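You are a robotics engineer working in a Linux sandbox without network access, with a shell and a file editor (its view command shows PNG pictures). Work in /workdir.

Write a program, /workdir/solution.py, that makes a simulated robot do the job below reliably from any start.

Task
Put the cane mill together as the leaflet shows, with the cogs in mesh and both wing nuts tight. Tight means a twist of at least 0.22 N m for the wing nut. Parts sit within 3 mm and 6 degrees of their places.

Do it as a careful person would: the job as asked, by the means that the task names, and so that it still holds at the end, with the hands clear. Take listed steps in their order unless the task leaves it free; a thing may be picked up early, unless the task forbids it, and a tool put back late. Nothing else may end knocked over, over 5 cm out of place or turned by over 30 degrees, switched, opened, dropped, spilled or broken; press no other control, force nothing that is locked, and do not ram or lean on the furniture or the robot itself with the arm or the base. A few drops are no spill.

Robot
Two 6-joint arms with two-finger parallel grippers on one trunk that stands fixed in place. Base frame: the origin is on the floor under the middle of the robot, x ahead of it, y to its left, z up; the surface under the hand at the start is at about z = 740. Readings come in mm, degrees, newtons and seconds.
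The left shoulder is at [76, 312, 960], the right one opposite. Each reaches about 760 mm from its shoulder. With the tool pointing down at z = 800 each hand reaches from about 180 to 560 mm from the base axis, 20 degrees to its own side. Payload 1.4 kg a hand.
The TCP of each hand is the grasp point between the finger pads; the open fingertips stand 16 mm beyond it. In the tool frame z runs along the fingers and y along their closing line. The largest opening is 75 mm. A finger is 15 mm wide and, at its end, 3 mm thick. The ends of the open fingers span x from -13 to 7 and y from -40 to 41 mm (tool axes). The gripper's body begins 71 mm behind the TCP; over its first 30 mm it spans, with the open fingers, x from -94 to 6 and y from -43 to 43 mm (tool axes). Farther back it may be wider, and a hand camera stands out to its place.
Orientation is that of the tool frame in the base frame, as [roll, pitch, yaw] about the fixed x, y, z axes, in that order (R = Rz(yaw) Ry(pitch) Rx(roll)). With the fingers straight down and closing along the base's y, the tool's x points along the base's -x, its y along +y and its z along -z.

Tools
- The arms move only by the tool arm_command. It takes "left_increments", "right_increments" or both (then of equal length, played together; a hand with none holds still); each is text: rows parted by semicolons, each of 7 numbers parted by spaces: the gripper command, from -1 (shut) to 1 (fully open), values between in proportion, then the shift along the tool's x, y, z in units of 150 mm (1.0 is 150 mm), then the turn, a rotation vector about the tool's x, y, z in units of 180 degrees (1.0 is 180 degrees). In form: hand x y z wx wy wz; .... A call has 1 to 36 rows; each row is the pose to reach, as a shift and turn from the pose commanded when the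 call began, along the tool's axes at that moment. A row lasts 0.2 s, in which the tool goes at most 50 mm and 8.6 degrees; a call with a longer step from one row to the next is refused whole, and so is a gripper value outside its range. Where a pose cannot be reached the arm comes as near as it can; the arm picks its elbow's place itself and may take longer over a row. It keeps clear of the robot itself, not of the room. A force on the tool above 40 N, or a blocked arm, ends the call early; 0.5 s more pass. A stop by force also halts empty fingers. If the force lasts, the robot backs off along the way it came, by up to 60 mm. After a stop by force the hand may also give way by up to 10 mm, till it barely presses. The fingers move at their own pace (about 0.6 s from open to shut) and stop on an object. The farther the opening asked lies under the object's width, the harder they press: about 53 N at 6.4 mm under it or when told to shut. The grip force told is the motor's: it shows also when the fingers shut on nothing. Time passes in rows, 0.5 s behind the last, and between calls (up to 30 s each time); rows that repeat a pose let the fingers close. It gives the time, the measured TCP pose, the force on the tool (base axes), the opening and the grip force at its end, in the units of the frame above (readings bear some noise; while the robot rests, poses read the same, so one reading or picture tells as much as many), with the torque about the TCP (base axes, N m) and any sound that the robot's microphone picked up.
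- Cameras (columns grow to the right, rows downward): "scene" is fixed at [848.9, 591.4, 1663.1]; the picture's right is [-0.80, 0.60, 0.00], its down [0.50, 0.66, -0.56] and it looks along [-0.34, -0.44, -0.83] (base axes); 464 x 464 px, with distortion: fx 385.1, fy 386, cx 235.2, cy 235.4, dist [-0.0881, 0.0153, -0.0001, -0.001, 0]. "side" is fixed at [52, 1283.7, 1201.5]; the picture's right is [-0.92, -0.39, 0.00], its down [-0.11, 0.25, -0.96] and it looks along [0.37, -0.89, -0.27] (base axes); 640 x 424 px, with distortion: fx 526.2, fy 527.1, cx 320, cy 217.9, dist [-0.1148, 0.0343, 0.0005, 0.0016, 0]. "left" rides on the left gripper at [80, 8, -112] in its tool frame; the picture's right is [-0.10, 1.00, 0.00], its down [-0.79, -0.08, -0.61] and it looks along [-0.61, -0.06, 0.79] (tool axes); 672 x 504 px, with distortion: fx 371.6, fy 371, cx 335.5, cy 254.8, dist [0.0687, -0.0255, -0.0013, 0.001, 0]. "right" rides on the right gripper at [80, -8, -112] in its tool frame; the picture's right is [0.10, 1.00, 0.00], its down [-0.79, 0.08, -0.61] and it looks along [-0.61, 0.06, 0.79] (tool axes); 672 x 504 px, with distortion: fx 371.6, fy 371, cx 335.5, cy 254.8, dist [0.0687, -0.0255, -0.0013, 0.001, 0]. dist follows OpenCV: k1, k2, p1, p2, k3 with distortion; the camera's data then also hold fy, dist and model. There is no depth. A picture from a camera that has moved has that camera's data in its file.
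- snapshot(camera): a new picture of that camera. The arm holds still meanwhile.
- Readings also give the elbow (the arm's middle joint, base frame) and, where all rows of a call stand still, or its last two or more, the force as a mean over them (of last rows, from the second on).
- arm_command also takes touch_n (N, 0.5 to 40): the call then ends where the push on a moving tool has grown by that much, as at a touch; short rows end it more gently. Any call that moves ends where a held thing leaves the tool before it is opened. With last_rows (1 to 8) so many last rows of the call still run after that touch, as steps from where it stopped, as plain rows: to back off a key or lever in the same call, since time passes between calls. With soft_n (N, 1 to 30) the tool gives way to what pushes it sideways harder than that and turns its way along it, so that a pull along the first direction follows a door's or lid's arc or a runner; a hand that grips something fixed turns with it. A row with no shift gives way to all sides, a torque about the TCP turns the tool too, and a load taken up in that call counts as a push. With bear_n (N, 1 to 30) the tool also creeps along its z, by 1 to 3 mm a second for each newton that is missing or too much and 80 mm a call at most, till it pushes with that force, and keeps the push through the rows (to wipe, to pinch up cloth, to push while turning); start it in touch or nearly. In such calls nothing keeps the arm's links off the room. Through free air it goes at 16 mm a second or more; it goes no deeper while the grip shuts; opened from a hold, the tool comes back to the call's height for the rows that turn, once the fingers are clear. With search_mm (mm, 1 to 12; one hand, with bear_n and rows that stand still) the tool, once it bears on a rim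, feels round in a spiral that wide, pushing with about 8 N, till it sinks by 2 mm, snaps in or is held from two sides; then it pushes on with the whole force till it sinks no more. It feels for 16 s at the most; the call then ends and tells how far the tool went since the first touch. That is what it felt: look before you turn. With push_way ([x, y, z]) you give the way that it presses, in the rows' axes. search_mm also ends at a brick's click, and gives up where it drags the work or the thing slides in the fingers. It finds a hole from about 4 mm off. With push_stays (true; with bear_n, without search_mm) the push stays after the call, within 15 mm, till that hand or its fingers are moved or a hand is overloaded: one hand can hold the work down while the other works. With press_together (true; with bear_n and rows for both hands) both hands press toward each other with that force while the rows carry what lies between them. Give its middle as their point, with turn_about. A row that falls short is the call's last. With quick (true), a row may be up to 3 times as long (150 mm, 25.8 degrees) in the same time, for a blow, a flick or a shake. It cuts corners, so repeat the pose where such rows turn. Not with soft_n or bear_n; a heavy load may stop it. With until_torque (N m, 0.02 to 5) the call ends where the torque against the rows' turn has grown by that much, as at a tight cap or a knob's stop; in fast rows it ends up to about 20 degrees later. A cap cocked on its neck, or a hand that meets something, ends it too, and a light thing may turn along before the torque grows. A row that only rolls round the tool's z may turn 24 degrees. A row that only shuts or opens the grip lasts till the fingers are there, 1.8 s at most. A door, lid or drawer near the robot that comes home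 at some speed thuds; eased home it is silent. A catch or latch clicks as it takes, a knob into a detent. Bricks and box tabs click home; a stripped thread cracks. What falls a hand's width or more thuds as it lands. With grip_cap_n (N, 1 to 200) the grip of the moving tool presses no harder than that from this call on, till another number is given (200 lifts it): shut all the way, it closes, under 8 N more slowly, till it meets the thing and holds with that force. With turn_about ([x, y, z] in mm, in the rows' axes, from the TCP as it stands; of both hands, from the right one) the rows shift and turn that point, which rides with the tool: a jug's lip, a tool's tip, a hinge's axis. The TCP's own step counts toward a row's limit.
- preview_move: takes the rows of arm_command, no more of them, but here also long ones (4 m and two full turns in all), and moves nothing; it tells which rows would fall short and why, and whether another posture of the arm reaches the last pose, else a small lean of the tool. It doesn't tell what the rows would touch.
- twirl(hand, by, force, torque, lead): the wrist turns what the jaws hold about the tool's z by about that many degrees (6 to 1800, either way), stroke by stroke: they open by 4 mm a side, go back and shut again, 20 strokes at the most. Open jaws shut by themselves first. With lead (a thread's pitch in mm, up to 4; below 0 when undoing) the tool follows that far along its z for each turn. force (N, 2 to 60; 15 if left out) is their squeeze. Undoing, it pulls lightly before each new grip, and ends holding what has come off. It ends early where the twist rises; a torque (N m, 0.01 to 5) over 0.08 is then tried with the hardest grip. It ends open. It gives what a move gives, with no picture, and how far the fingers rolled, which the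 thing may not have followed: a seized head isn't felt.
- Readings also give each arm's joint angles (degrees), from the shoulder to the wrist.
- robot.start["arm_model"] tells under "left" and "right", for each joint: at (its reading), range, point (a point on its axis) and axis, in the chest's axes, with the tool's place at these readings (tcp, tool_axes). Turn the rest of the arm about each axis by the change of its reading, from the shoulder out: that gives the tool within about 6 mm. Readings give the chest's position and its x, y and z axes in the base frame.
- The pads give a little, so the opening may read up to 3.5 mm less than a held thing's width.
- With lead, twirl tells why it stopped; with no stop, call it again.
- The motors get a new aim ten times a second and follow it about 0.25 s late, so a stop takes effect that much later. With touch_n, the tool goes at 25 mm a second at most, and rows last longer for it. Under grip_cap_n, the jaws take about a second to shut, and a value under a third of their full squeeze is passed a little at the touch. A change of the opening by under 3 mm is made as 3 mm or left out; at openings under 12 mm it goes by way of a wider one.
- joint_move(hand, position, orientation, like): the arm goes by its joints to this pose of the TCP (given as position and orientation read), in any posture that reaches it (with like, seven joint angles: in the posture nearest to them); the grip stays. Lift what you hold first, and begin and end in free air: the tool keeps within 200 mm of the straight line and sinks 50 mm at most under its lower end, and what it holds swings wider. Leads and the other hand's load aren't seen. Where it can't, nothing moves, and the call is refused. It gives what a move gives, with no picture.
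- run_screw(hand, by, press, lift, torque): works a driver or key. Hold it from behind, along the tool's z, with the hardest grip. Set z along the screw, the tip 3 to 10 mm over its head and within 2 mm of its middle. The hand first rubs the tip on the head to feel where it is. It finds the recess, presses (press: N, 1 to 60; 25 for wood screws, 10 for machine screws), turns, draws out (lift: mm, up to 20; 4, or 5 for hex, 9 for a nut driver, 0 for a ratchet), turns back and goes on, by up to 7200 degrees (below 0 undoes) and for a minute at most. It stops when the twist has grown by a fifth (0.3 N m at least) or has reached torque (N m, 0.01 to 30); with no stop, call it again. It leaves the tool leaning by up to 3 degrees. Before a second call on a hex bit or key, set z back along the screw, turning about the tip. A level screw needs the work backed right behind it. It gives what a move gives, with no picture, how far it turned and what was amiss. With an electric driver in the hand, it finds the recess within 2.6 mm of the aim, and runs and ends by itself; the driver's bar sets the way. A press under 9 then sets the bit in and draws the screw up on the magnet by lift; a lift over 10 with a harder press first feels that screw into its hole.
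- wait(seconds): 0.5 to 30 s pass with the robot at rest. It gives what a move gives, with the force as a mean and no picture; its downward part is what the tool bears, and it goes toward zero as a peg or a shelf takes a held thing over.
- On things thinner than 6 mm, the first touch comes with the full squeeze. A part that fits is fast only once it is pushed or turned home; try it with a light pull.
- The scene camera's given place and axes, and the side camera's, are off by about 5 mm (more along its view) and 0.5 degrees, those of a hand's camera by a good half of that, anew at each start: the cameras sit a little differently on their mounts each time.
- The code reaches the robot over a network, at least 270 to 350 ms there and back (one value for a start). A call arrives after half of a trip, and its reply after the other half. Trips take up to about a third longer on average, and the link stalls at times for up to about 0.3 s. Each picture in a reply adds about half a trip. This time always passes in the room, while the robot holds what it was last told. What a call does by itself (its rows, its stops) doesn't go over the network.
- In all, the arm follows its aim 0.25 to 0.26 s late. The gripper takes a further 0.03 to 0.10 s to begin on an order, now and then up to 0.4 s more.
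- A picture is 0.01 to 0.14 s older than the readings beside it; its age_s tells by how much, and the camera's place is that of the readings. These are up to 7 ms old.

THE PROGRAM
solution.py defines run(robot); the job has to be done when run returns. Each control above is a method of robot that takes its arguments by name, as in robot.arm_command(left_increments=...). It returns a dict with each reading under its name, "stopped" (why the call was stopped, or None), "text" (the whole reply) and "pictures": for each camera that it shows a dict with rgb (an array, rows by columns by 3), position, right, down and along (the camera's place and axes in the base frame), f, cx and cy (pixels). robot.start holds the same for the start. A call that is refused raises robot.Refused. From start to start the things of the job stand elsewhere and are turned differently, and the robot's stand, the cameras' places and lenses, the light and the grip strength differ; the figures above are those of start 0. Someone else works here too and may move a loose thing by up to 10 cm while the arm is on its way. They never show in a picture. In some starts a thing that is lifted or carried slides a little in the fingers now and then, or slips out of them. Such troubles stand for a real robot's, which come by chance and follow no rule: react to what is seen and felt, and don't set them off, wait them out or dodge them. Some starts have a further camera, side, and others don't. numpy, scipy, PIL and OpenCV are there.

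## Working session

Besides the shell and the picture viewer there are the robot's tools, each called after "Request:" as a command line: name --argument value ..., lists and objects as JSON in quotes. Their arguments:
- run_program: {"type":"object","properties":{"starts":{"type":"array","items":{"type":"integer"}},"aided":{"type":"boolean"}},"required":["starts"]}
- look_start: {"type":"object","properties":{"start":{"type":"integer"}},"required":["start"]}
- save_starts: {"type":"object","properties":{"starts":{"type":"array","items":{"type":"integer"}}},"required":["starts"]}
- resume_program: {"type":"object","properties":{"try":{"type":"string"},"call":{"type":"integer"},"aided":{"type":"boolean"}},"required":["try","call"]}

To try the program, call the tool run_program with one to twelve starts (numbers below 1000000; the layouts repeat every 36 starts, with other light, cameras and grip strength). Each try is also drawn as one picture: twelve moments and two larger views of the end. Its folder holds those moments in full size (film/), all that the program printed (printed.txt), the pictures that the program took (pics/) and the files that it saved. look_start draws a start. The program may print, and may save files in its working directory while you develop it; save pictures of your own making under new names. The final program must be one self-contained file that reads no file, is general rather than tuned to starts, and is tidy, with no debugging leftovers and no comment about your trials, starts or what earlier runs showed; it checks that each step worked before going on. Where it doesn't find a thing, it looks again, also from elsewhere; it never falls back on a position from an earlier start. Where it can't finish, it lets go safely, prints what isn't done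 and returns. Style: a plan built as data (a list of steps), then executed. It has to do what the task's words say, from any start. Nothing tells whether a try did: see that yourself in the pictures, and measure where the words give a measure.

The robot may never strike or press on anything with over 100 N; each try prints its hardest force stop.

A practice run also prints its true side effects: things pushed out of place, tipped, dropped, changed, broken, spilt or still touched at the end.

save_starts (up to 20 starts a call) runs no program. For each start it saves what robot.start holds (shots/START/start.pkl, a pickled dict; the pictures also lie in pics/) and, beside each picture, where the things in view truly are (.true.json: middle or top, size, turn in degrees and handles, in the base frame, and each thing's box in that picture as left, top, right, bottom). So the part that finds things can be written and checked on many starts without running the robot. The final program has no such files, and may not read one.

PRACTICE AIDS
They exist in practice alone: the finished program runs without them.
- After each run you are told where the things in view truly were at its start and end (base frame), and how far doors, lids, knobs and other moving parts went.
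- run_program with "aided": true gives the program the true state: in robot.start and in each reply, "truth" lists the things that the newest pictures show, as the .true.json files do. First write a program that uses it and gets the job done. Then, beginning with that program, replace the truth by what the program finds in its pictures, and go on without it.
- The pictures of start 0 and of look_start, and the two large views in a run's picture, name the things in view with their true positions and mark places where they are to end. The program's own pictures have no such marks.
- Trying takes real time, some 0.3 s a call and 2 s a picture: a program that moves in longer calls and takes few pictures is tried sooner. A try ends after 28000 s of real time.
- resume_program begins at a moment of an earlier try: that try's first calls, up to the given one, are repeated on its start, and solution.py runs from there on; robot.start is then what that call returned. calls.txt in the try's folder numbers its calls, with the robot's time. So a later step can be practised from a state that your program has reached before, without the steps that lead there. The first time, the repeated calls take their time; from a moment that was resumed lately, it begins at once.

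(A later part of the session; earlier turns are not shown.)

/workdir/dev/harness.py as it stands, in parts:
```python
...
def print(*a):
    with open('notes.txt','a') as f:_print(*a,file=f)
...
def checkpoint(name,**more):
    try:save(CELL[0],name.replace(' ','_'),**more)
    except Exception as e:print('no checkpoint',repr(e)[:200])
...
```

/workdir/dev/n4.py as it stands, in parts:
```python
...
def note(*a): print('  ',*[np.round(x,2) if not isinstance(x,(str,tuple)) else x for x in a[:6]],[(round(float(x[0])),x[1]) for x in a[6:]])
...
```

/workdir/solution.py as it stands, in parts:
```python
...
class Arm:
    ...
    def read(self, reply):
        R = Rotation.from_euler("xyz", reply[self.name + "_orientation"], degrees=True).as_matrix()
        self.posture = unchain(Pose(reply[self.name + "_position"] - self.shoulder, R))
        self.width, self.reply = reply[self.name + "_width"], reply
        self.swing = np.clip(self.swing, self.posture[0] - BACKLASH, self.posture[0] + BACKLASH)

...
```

```bash
cd /workdir; diff -r src_033 src | grep '^[<>]' | cut -c1-150 | head -130; cd dev; time timeout 100 python3 t6.py 13 14 2>&1 | tail -5 | cut -c1-200; grep -c "note(\|checkpoint(" ../solution.py
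```

```text
> def fallen_wing_nut():
>     """The same nut as it shows from the side, where the outline of its wings tells most."""
>     outline = [(7.2, 2.8), (7.2, 11.4), (11.3, 19), (18.2, 20.9), (21.8, 17.8), (21.7, 12.5), (19, 6.5)]
>     wings = [Block([(side * x, y, z) for x, z in outline for y in (-2.2, 2.2)], weight=0.7, step=1.5)
>              for side in (-1, 1)]
>     return Model(Round(8.2, 0, 11, weights=(0.5, 0.3, 0.5), step=1.5), Rim(4.45, 11, weight=0.4, step=1.5),
>                  Rim(4.45, 0, weight=0.4, step=1.5, faces_up=False), *wings)
> 
> 
>     "fallen wing nut": fallen_wing_nut(),
<     "wing nut": (rot_x(90), rot_x(120), rot_x(180))}.items()}
>     "wing nut": (rot_x(90), rot_x(90) @ rot_z(15), rot_x(90) @ rot_z(-15), rot_x(121), rot_x(180))}.items()}
< LEANS = {"bush": 20, "strainer": 20, "wing nut": 20, "crank": 20, "grip": 10, "post": 10, "guide": 5}
> LEANS = {"bush": 20, "strainer": 20, "wing nut": 30, "crank": 20, "grip": 10, "post": 10, "guide": 5}
> STEEL = (-0.25, 0.12), (-0.2, 0.25), (-4, 2)
<     "wing nut": ((-0.25, 0.12), (-0.2, 0.25), (-4, 2)),
>     "wing nut": STEEL,
>     "fallen wing nut": STEEL,
>     @property
>     def looks(self):
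>         """Its kind to a camera, and the model of its edges. A wing nut shows its dark bore only while it stands."""
>         if self.kind == "wing nut" and self.pose.tilt > 45:
>             return "fallen wing nut", MODELS["fallen wing nut"]
>         return self.kind, self.model
> 
<     points, tangents, weights = thing.model.edges(thing.pose.inv()(view.pose.p))
>     points, tangents, weights = thing.looks[1].edges(thing.pose.inv()(view.pose.p))
<     keep[keep] = view.shows(thing.pose(points[keep]), [thing] + others)
>     keep[keep] = view.shows(thing.pose(points[keep]), [Thing(thing.kind, thing.pose, thing.looks[1])] + others)
<             colours += view.likeness(thing.kind)[tuple(stepped_pixels(view, thing, points, steps))].sum(1)
>             colours += view.likeness(thing.looks[0])[tuple(stepped_pixels(view, thing, points, steps))].sum(1)
<     colour = sample(view.likeness(thing.kind), view.project(points)[0]).sum() if len(points) else 0.0
>     colour = sample(view.likeness(thing.looks[0]), view.project(points)[0]).sum() if len(points) else 0.0
> 
> 
> def evidence(view, thing, scene):
>     """How well the view shows the thing lying just so. Steel mirrors the table, so it makes no patch of colour."""
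>     if thing.kind == "wing nut":
>         return 1.6 * confirmation(view, thing, scene)
>     return confirmation(view, thing, scene) + 0.6 * overlap(view, thing, scene) - 0.4 * wrong_cog(view, thing)
> 
> 
> def unstable(thing, scene):
>     """Whether the thing leans in a way in which it cannot rest, with nothing near that might prop it."""
>     tilts = np.array([180] + [stance.tilt for stance in STANCES[thing.kind]])
>     return np.abs(tilts - thing.pose.tilt).min() > 15 and least_gap(thing.pose(thing.model.corners), scene) > 6
> 
> 
> def least_gap(points, things):
>     return min(thing.model.gaps(thing.pose.inv()(points)).min() for thing in things)
<         shown = np.mean([confirmation(view, thing, scene) + 0.6 * overlap(view, thing, scene)
<                          - 0.4 * wrong_cog(view, thing)
<                          for view in views])
>         shown = np.mean([evidence(view, thing, scene) for view in views]) - 0.15 * unstable(thing, scene)
<     """Looks at a thing from near and from two sides and finds how it lies; tells whether it is there at all."""
<     middle = thing.pose(thing.model.body.middle)
<     views = [cell.face(cell.nearest(middle), middle, 170 + thing.model.radius, pitch,
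<                        swing + cell.dice.uniform(-15, 15))
<              for pitch, swing in ((5, -30), (25, 30))]
<     return find_lie(views, thing, cell.besides(thing)) > 0.52
>     """Looks at a thing from near and from two sides and finds how it lies; tells whether it is there at all.
> 
>     If it seems to be well off the middle of the views, it is looked at again there.
>     """
>     for _ in range(2):
>         middle = thing.pose(thing.model.body.middle)
>         views = [cell.face(cell.nearest(middle), middle, 170 + thing.model.radius, pitch,
>                            swing + cell.dice.uniform(-15, 15))
>                  for pitch, swing in ((5, -30), (25, 30))]
>         merit = find_lie(views, thing, cell.besides(thing))
>         if merit < 0.4 or norm(thing.pose(thing.model.body.middle) - middle) < 45:
>             break
>     return merit > 0.52
>     skew: float = 0.0                               # how far off its heading the hand may take the thing
<     "wing nut": [Grip((0, 0, 10), 16.4, TIP, LENGTHWISE), *end_to_end(11, END),
<                  *[Grip((0, y, 15), 43, END, CROSSWISE, 7, True) for y in (-3, 0, 3)]],
>     "wing nut": [Grip((0, 0, 10), 16.4, TIP, LENGTHWISE),
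>                  *[Grip((0, 0, z), 43, pad, CROSSWISE, cost, True, skew=15)
>                    for z, pad, cost in ((14, TIP, 7), (11, TIP, 8), (13, END, 20))]],
< def least_gap(points, things):
<     return min(thing.model.gaps(thing.pose.inv()(points)).min() for thing in things)
< 
< 
<         """The ways (cost, grip, heading, pitch) in which the arm reaches the thing."""
<         ways = [(grip.cost + self.strain(arm, start, TAKING, grip.spun(0), *way), grip, *way)
<                 for grip in self.grips
<                 for way in itertools.product(grip.headings, [0] if grip.bank else range(-180, 180, 5))]
>         """The ways (cost, grip, heading, skew, pitch) in which the arm reaches the thing."""
>         ways = [(grip.cost + self.strain(arm, start, TAKING, grip.spun(0), heading + skew, pitch),
>                  grip, heading, skew, pitch)
>                 for grip in self.grips for heading in grip.headings for skew in {0, grip.skew, -grip.skew}
>                 for pitch in ([0] if grip.bank else range(-180, 180, 5))]
<         slack = 0 if final or abs(start.tilt - goal.tilt) < 30 else LEANS.get(kind, 0)
<         for first, grip, heading, pitch in self.takings(arm, start):
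>         slack = 0 if final or abs(start.tilt - goal.tilt) < 40 else LEANS.get(kind, 0)
>         for first, grip, heading, skew, pitch in self.takings(arm, start):
<                     cost += self.squeeze(arm, start, TAKING, grip, heading, pitch)
>                     cost += self.squeeze(arm, start, TAKING, grip, heading + skew, pitch)
<                     tool, least = grip.tool(heading, pitch), cost
>                     tool, least = grip.tool(heading + skew, pitch), cost
    107 0 stroke 80.1 23.0 -38.7 16.4 0.0 torque
    109 0 twist 30.0 -38.7 16.4 [0. 0. 0.] [ 0.  0. 30.] [-0.2  0.8  0.1]
    109 0 twist 42.5 -38.7 16.4 [0. 0. 0.] [ 0.   0.  42.5] [-0.2  0.8  0.1]
    109 0 twist 55.0 -38.7 16.4 [0. 0. 0.] [ 0.  0. 55.] [-0.2  0.8  0.1]
right wing nut tight: it holds a twist that reads 0.55 N m
0
real	0m4.038s
user	0m3.778s
sys	0m0.093s
```

```bash
cd /workdir; wc -l solution.py; python3 -c "import ast;ast.parse(open('solution.py').read());print('ok')"; grep -n "open(\|pickle\|imwrite" solution.py | head
```

```text
2487 solution.py
ok
```

Request:
run_program --starts '[253,266,279,292,305,318]'

```text
start 253: the program ran to its end; ended at 2364 s after 957 calls; force stops 0; side effects: none; picture: runs/036_start253/film.png
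truly, at the start (base frame, mm): brass bush middle [491.0, 365.0, 749.0], turned -111.0 degrees; brass bush middle [613.0, 303.0, 749.0], turned -84.0 degrees; brass bush middle [674.0, 329.0, 749.0], turned -125.0 degrees; brass bush middle [420.0, 456.0, 749.0], turned -86.0 degrees; brass bush middle [531.0, 435.0, 749.0], turned -62.0 degrees; brass bush middle [603.0, 420.0, 749.0], turned -120.0 degrees; long drive roller middle [450.0, 252.0, 819.0], turned -85.0 degrees; side roller middle [362.0, 244.0, 803.0], turned -85.0 degrees; side roller middle [538.0, 260.0, 803.0], turned -85.0 degrees; mill post middle [369.0, 379.0, 781.0], turned -62.0 degrees; mill post middle [680.0, 464.0, 781.0], turned -106.0 degrees; green top beam middle [506.0, -166.0, 749.0], turned 1.0 degrees; cane guide middle [691.0, -234.0, 771.0], turned -89.0 degrees; juice strainer middle [502.0, -361.0, 752.0], turned -90.0 degrees; red crank middle [447.0, -221.0, 761.0], turned 0.0 degrees; crank grip middle [480.0, -273.0, 763.0], turned -81.0 degrees
truly, at the end (base frame, mm): brass bush middle [520.0, 92.0, 773.0], turned -140.0 degrees; brass bush middle [519.0, -11.0, 873.0], turned -122.0 degrees; brass bush middle [520.0, 93.0, 873.0], turned -142.0 degrees; brass bush middle [520.0, 40.0, 774.0], turned -136.0 degrees; brass bush middle [520.0, -12.0, 773.0], turned -100.0 degrees; brass bush middle [520.0, 40.0, 873.0], turned -160.0 degrees; long drive roller middle [520.0, 40.0, 841.0], turned -90.0 degrees; side roller middle [520.0, 93.0, 824.0], turned -101.0 degrees; side roller middle [520.0, -11.0, 824.0], turned -104.0 degrees; mill post middle [520.0, 153.0, 815.0], turned -89.0 degrees; mill post middle [521.0, -72.0, 815.0], turned -89.0 degrees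; green top beam middle [520.0, 41.0, 865.0], turned 90.0 degrees; cane guide middle [476.0, 14.0, 805.0], turned -91.0 degrees; juice strainer middle [465.0, 86.0, 776.0], turned -38.0 degrees; red crank middle [520.0, -19.0, 917.0], turned -90.0 degrees; crank grip middle [520.0, -80.0, 928.0], turned -60.0 degrees
right wing nut tight: it holds a twist that reads 0.54 N m
left wing nut tight: it holds a twist that reads 0.52 N m
The cane mill is together.

start 266: the program ran to its end; ended at 2361 s after 1010 calls; force stops 0; side effects: none; picture: runs/036_start266/film.png
truly, at the start (base frame, mm): brass bush middle [460.0, 360.0, 749.0], turned -62.0 degrees; brass bush middle [521.0, 324.0, 749.0], turned -92.0 degrees; brass bush middle [642.0, 357.0, 749.0], turned -112.0 degrees; brass bush middle [379.0, 422.0, 749.0], turned -91.0 degrees; brass bush middle [539.0, 404.0, 749.0], turned -97.0 degrees; brass bush middle [597.0, 414.0, 749.0], turned -66.0 degrees; long drive roller middle [495.0, 236.0, 819.0], turned -80.0 degrees; side roller middle [408.0, 221.0, 803.0], turned -80.0 degrees; side roller middle [581.0, 251.0, 803.0], turned -80.0 degrees; mill post middle [455.0, 499.0, 781.0], turned -123.0 degrees; mill post middle [544.0, 529.0, 781.0], turned -115.0 degrees; green top beam middle [466.0, -156.0, 749.0], turned -4.0 degrees; cane guide middle [725.0, -324.0, 771.0], turned -58.0 degrees; juice strainer middle [484.0, -347.0, 752.0], turned -109.0 degrees; red crank middle [635.0, -242.0, 761.0], turned 3.0 degrees; crank grip middle [611.0, -320.0, 763.0], turned -70.0 degrees
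truly, at the end (base frame, mm): brass bush middle [520.0, 92.0, 773.0], turned -89.0 degrees; brass bush middle [519.0, -11.0, 873.0], turned -122.0 degrees; brass bush middle [520.0, 92.0, 873.0], turned -138.0 degrees; brass bush middle [519.0, -12.0, 773.0], turned -132.0 degrees; brass bush middle [519.0, 40.0, 774.0], turned -137.0 degrees; brass bush middle [520.0, 40.0, 873.0], turned -104.0 degrees; long drive roller middle [520.0, 40.0, 841.0], turned -89.0 degrees; side roller middle [520.0, 92.0, 824.0], turned -79.0 degrees; side roller middle [519.0, -11.0, 824.0], turned -104.0 degrees; mill post middle [521.0, -72.0, 815.0], turned -179.0 degrees; mill post middle [519.0, 153.0, 815.0], turned -180.0 degrees; green top beam middle [520.0, 41.0, 865.0], turned -90.0 degrees; cane guide middle [476.0, 14.0, 805.0], turned -90.0 degrees; juice strainer middle [466.0, 86.0, 776.0], turned -59.0 degrees; red crank middle [520.0, -19.0, 917.0], turned -89.0 degrees; crank grip middle [521.0, -80.0, 928.0], turned -50.0 degrees
right wing nut tight: it holds a twist that reads 0.52 N m
left wing nut tight: it holds a twist that reads 0.54 N m
The cane mill is together.

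start 279: the program ran to its end; ended at 3526 s after 1476 calls; force stops 0; side effects: none; picture: runs/036_start279/film.png
truly, at the start (base frame, mm): brass bush middle [487.0, 355.0, 749.0], turned -97.0 degrees; brass bush middle [683.0, 344.0, 749.0], turned -63.0 degrees; brass bush middle [571.0, 367.0, 749.0], turned -118.0 degrees; brass bush middle [418.0, 421.0, 749.0], turned -95.0 degrees; brass bush middle [567.0, 439.0, 749.0], turned -84.0 degrees; brass bush middle [501.0, 420.0, 749.0], turned -81.0 degrees; long drive roller middle [501.0, 270.0, 819.0], turned -79.0 degrees; side roller middle [414.0, 253.0, 803.0], turned -79.0 degrees; side roller middle [587.0, 287.0, 803.0], turned -79.0 degrees; mill post middle [435.0, 484.0, 781.0], turned -114.0 degrees; mill post middle [616.0, 479.0, 781.0], turned -99.0 degrees; green top beam middle [549.0, -152.0, 749.0], turned 4.0 degrees; cane guide middle [713.0, -347.0, 771.0], turned -63.0 degrees; juice strainer middle [484.0, -346.0, 752.0], turned -69.0 degrees; red crank middle [588.0, -253.0, 761.0], turned 15.0 degrees; crank grip middle [631.0, -434.0, 763.0], turned -85.0 degrees
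truly, at the end (base frame, mm): brass bush middle [519.0, 92.0, 773.0], turned -125.0 degrees; brass bush middle [520.0, 92.0, 873.0], turned -69.0 degrees; brass bush middle [520.0, -12.0, 873.0], turned -145.0 degrees; brass bush middle [520.0, 40.0, 873.0], turned -138.0 degrees; brass bush middle [520.0, -12.0, 773.0], turned -124.0 degrees; brass bush middle [520.0, 40.0, 773.0], turned -118.0 degrees; long drive roller middle [520.0, 40.0, 841.0], turned -89.0 degrees; side roller middle [519.0, 92.0, 824.0], turned -76.0 degrees; side roller middle [520.0, -11.0, 824.0], turned -103.0 degrees; mill post middle [520.0, -73.0, 815.0], turned 179.0 degrees; mill post middle [520.0, 152.0, 815.0], turned -90.0 degrees; green top beam middle [520.0, 40.0, 865.0], turned 90.0 degrees; cane guide middle [476.0, 14.0, 805.0], turned -90.0 degrees; juice strainer middle [466.0, 86.0, 776.0], turned -28.0 degrees; red crank middle [521.0, -18.0, 917.0], turned -89.0 degrees; crank grip middle [522.0, -80.0, 929.0], turned -54.0 degrees
left lower bush: the bush is not where it was
beam: the beam does not go into its place
beam: the beam does not go into its place
right wing nut: the wing nut is not to be seen in its place
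right wing nut tight: it holds a twist that reads 0.52 N m
left wing nut tight: it holds a twist that reads 0.51 N m
left upper bush: the bush is not to be seen in its place
The cane mill is together.

start 292: the program ran to its end; ended at 3030 s after 1248 calls; force stops 1, the hardest at 40 N; side effects: none; picture: runs/036_start292/film.png
truly, at the start (base frame, mm): brass bush middle [409.0, 351.0, 749.0], turned -99.0 degrees; brass bush middle [527.0, 360.0, 749.0], turned -101.0 degrees; brass bush middle [621.0, 356.0, 749.0], turned -74.0 degrees; brass bush middle [402.0, 412.0, 749.0], turned -64.0 degrees; brass bush middle [457.0, 397.0, 749.0], turned -107.0 degrees; brass bush middle [560.0, 429.0, 749.0], turned -62.0 degrees; long drive roller middle [549.0, 258.0, 819.0], turned -75.0 degrees; side roller middle [464.0, 235.0, 803.0], turned -75.0 degrees; side roller middle [634.0, 280.0, 803.0], turned -75.0 degrees; mill post middle [474.0, 482.0, 781.0], turned -95.0 degrees; mill post middle [570.0, 497.0, 781.0], turned -116.0 degrees; green top beam middle [531.0, -147.0, 749.0], turned 3.0 degrees; cane guide middle [702.0, -256.0, 771.0], turned -67.0 degrees; juice strainer middle [578.0, -287.0, 752.0], turned -64.0 degrees; red crank middle [550.0, -217.0, 761.0], turned 1.0 degrees; crank grip middle [428.0, -364.0, 763.0], turned -104.0 degrees
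truly, at the end (base frame, mm): brass bush middle [520.0, 92.0, 773.0], turned -124.0 degrees; brass bush middle [519.0, -12.0, 773.0], turned -125.0 degrees; brass bush middle [520.0, 92.0, 873.0], turned -112.0 degrees; brass bush middle [520.0, 40.0, 774.0], turned -118.0 degrees; brass bush middle [520.0, 40.0, 873.0], turned -159.0 degrees; brass bush middle [519.0, -11.0, 873.0], turned -100.0 degrees; long drive roller middle [520.0, 40.0, 841.0], turned -90.0 degrees; side roller middle [519.0, -11.0, 824.0], turned -82.0 degrees; side roller middle [521.0, 92.0, 824.0], turned -79.0 degrees; mill post middle [521.0, -72.0, 815.0], turned -89.0 degrees; mill post middle [520.0, 153.0, 815.0], turned 180.0 degrees; green top beam middle [519.0, 41.0, 865.0], turned 90.0 degrees; cane guide middle [476.0, 14.0, 805.0], turned -90.0 degrees; juice strainer middle [466.0, 86.0, 776.0], turned -24.0 degrees; red crank middle [520.0, -19.0, 916.0], turned -90.0 degrees; crank grip middle [519.0, -81.0, 927.0], turned -64.0 degrees
beam: the beam does not go into its place
beam: the beam does not go into its place
right wing nut tight: it holds a twist that reads 0.51 N m
left wing nut tight: it holds a twist that reads 0.54 N m
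crank: the crank is not where it was
The cane mill is together.

start 305: the program ran to its end; ended at 2303 s after 915 calls; force stops 1, the hardest at 40 N; side effects: none; picture: runs/036_start305/film.png
truly, at the start (base frame, mm): brass bush middle [433.0, 358.0, 749.0], turned -99.0 degrees; brass bush middle [553.0, 343.0, 749.0], turned -106.0 degrees; brass bush middle [676.0, 343.0, 749.0], turned -121.0 degrees; brass bush middle [376.0, 452.0, 749.0], turned -109.0 degrees; brass bush middle [448.0, 460.0, 749.0], turned -111.0 degrees; brass bush middle [748.0, 383.0, 749.0], turned -83.0 degrees; long drive roller middle [459.0, 270.0, 819.0], turned -95.0 degrees; side roller middle [371.0, 277.0, 803.0], turned -95.0 degrees; side roller middle [547.0, 263.0, 803.0], turned -95.0 degrees; mill post middle [497.0, 456.0, 781.0], turned -87.0 degrees; mill post middle [605.0, 467.0, 781.0], turned -100.0 degrees; green top beam middle [546.0, -153.0, 749.0], turned 5.0 degrees; cane guide middle [717.0, -295.0, 771.0], turned -64.0 degrees; juice strainer middle [519.0, -337.0, 752.0], turned -79.0 degrees; red crank middle [446.0, -224.0, 761.0], turned 1.0 degrees; crank grip middle [672.0, -402.0, 763.0], turned -126.0 degrees
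truly, at the end (base frame, mm): brass bush middle [519.0, 92.0, 773.0], turned -129.0 degrees; brass bush middle [519.0, -12.0, 873.0], turned -134.0 degrees; brass bush middle [520.0, -12.0, 773.0], turned -149.0 degrees; brass bush middle [520.0, 40.0, 774.0], turned -167.0 degrees; brass bush middle [520.0, 39.0, 873.0], turned -161.0 degrees; brass bush middle [519.0, 92.0, 873.0], turned -113.0 degrees; long drive roller middle [520.0, 39.0, 841.0], turned -89.0 degrees; side roller middle [519.0, 92.0, 824.0], turned -105.0 degrees; side roller middle [519.0, -12.0, 824.0], turned -135.0 degrees; mill post middle [520.0, -72.0, 815.0], turned -90.0 degrees; mill post middle [520.0, 153.0, 815.0], turned -89.0 degrees; green top beam middle [519.0, 39.0, 865.0], turned 90.0 degrees; cane guide middle [476.0, 14.0, 805.0], turned -90.0 degrees; juice strainer middle [465.0, 86.0, 776.0], turned -38.0 degrees; red crank middle [520.0, -19.0, 917.0], turned -90.0 degrees; crank grip middle [520.0, -81.0, 928.0], turned -86.0 degrees
right wing nut tight: it holds a twist that reads 0.51 N m
left wing nut tight: it holds a twist that reads 0.52 N m
The cane mill is together.

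start 318: the program ran to its end; ended at 2316 s after 938 calls; force stops 1, the hardest at 40 N; side effects: none; picture: runs/036_start318/film.png
truly, at the start (base frame, mm): brass bush middle [497.0, 352.0, 749.0], turned -57.0 degrees; brass bush middle [578.0, 307.0, 749.0], turned -99.0 degrees; brass bush middle [552.0, 374.0, 749.0], turned -78.0 degrees; brass bush middle [410.0, 443.0, 749.0], turned -125.0 degrees; brass bush middle [625.0, 331.0, 749.0], turned -92.0 degrees; brass bush middle [673.0, 424.0, 749.0], turned -52.0 degrees; long drive roller middle [488.0, 235.0, 819.0], turned -90.0 degrees; side roller middle [400.0, 235.0, 803.0], turned -90.0 degrees; side roller middle [576.0, 235.0, 803.0], turned -90.0 degrees; mill post middle [524.0, 496.0, 781.0], turned -115.0 degrees; mill post middle [576.0, 426.0, 781.0], turned -90.0 degrees; green top beam middle [557.0, -154.0, 749.0], turned -7.0 degrees; cane guide middle [718.0, -244.0, 771.0], turned -80.0 degrees; juice strainer middle [498.0, -367.0, 752.0], turned -62.0 degrees; red crank middle [565.0, -266.0, 761.0], turned 1.0 degrees; crank grip middle [683.0, -368.0, 763.0], turned -57.0 degrees
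truly, at the end (base frame, mm): brass bush middle [520.0, 41.0, 774.0], turned -98.0 degrees; brass bush middle [520.0, 40.0, 873.0], turned -130.0 degrees; brass bush middle [520.0, -11.0, 873.0], turned -118.0 degrees; brass bush middle [520.0, 93.0, 773.0], turned -165.0 degrees; brass bush middle [520.0, -12.0, 773.0], turned -113.0 degrees; brass bush middle [519.0, 92.0, 873.0], turned -83.0 degrees; long drive roller middle [520.0, 40.0, 841.0], turned -89.0 degrees; side roller middle [520.0, 93.0, 824.0], turned -107.0 degrees; side roller middle [520.0, -11.0, 824.0], turned -103.0 degrees; mill post middle [520.0, -72.0, 815.0], turned -179.0 degrees; mill post middle [519.0, 153.0, 815.0], turned -90.0 degrees; green top beam middle [520.0, 40.0, 865.0], turned 90.0 degrees; cane guide middle [476.0, 14.0, 805.0], turned -90.0 degrees; red crank middle [520.0, -19.0, 916.0], turned -89.0 degrees; crank grip middle [520.0, -81.0, 928.0], turned -16.0 degrees; wing nut middle [520.0, 152.0, 884.0], turned 167.0 degrees
right roller: the side roller has slipped out of the fingers
guide: the guide has slipped out of the fingers
right wing nut tight: it holds a twist that reads 0.51 N m
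left wing nut tight: it holds a twist that reads 0.54 N m
The cane mill is together.
```

View /workdir/runs/036_start318/film.png

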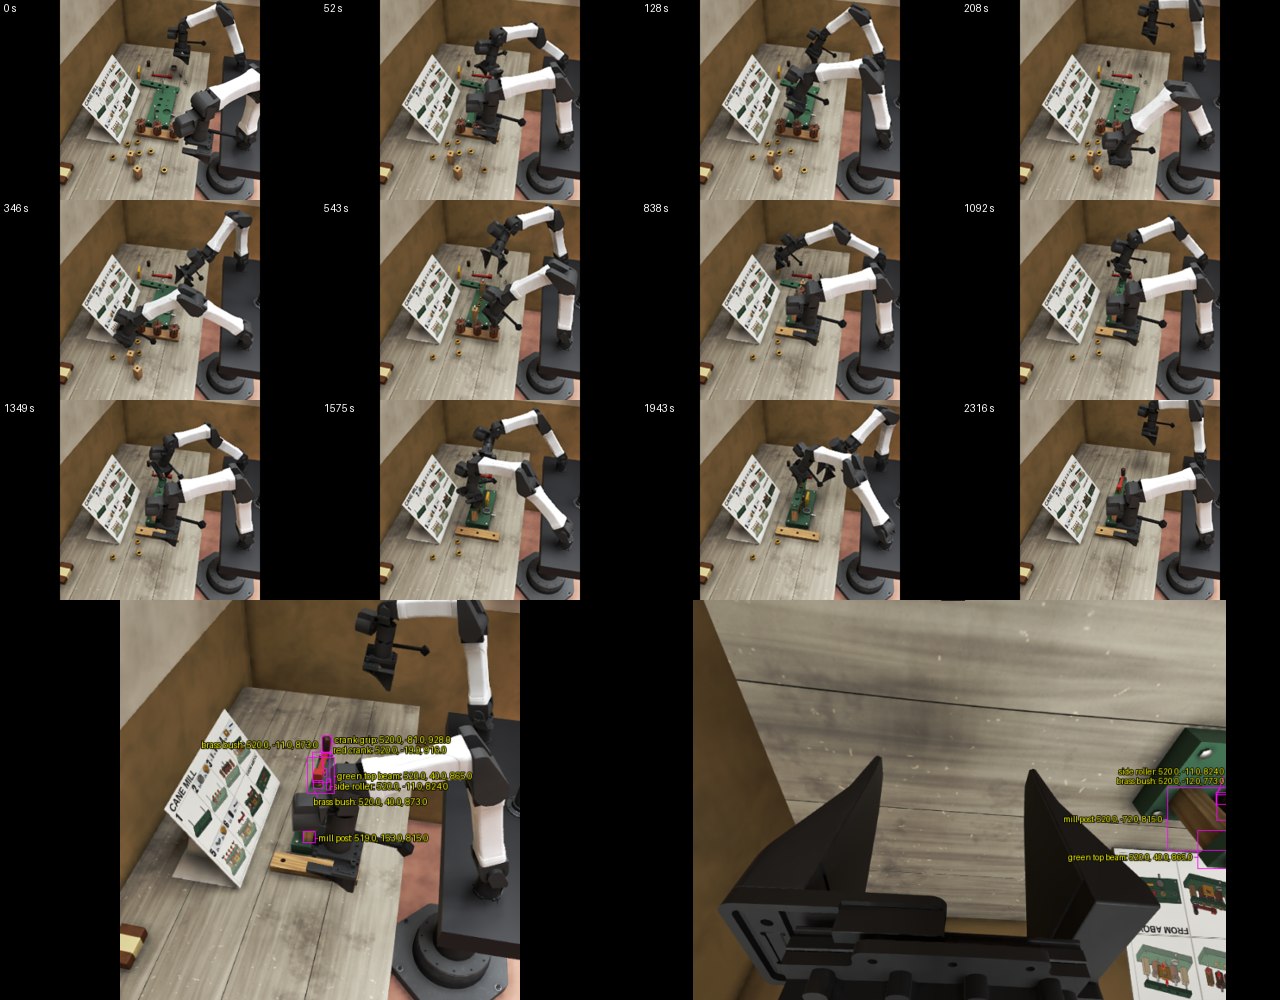

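```bash
cd /workdir/runs; for s in 253 266 279 292 305 318; do echo == $s; ls 036_start$s; ls 036_start$s/film | tail -5; done
```

```text
== 253
calls.txt
film
film.png
pics
printed.txt
solution.py
07_1094s.png
08_1348s.png
09_1576s.png
10_1940s.png
11_2364s.png
== 266
calls.txt
film
film.png
pics
printed.txt
solution.py
07_1039s.png
08_1283s.png
09_1581s.png
10_1952s.png
11_2361s.png
== 279
calls.txt
film
film.png
pics
printed.txt
solution.py
07_1551s.png
08_1911s.png
09_2358s.png
10_3227s.png
11_3526s.png
== 292
calls.txt
film
film.png
pics
printed.txt
solution.py
07_1249s.png
08_1542s.png
09_2005s.png
10_2472s.png
11_3030s.png
== 305
calls.txt
film
film.png
pics
printed.txt
solution.py
07_1041s.png
08_1286s.png
09_1582s.png
10_1948s.png
11_2303s.png
== 318
calls.txt
film
film.png
pics
printed.txt
solution.py
07_1092s.png
08_1349s.png
09_1575s.png
10_1943s.png
11_2316s.png
```

```bash
cd /workdir/dev; cat mp.py; ls ../runs/036_start318/pics | grep png | wc -l; ls ../runs/036_start318/pics | grep png | tail -20; tail -40 ../runs/036_start318/calls.txt | cut -c1-150
```

```text
import sys,cv2,numpy as np,glob
run=sys.argv[1];a,b=int(sys.argv[2]),int(sys.argv[3]);size=int(sys.argv[4]) if len(sys.argv)>4 else 336
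fs=sorted(glob.glob(f'/workdir/runs/{run}/pics/*.png'),key=lambda f:int(f.split('/')[-1].split('_')[0]))
fs=[f for f in fs if a<=int(f.split('/')[-1].split('_')[0])<=b]
ims=[]
for f in fs:
    im=cv2.resize(cv2.imread(f),(size,size*3//4),interpolation=cv2.INTER_AREA);cv2.putText(im,f.split('/')[-1][:-4],(4,16),0,.5,(0,255,255),1);ims.append(im)
n=max(1,1400//size);ims+=[0*ims[0]]*(-len(ims)%n if len(ims)>n else 0)
cv2.imwrite('m0.png',np.vstack([np.hstack(ims[i:i+n]) for i in range(0,len(ims),n)]))
238
926_left.png
928_left.png
937_left.png
938_right.png
940_left.png
941_right.png
947_left.png
948_right.png
952_right.png
955_left.png
957_left.png
970_right.png
972_right.png
974_right.png
985_right.png
986_left.png
988_right.png
989_left.png
998_right.png
999_left.png
899 2222.7 s arm_command
900 2224.9 s arm_command
901 2226.6 s arm_command
902 2228.1 s arm_command
903 2230.3 s arm_command
904 2235.1 s arm_command
905 2239.7 s arm_command
906 2240.0 s snapshot
907 2247.7 s arm_command
908 2248.1 s snapshot
909 2250.5 s arm_command
910 2250.9 s snapshot
911 2253.1 s arm_command
912 2255.8 s arm_command
913 2257.9 s arm_command
914 2259.3 s arm_command
915 2260.6 s arm_command
916 2262.3 s arm_command
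917 2264.8 s arm_command
918 2270.9 s arm_command
919 2276.9 s arm_command
920 2277.3 s snapshot
921 2277.9 s snapshot
922 2281.1 s arm_command
923 2281.5 s snapshot
924 2282.0 s snapshot
925 2286.1 s arm_command
926 2288.8 s arm_command
927 2291.1 s arm_command
928 2293.0 s arm_command
929 2294.9 s arm_command
930 2296.4 s arm_command
931 2298.1 s arm_command
932 2301.0 s arm_command
933 2301.3 s snapshot
934 2301.9 s snapshot
935 2307.8 s arm_command
936 2310.0 s arm_command
937 2310.3 s snapshot
938 2315.3 s arm_command
```

```bash
cd /workdir/dev; python3 mp.py 036_start318 970 1100 460; ls ../runs/036_start318/pics | grep png | sort -n | tail -12
```

```text
955_left.png
957_left.png
970_right.png
972_right.png
974_right.png
985_right.png
986_left.png
988_right.png
989_left.png
998_right.png
999_left.png
1002_right.png
```

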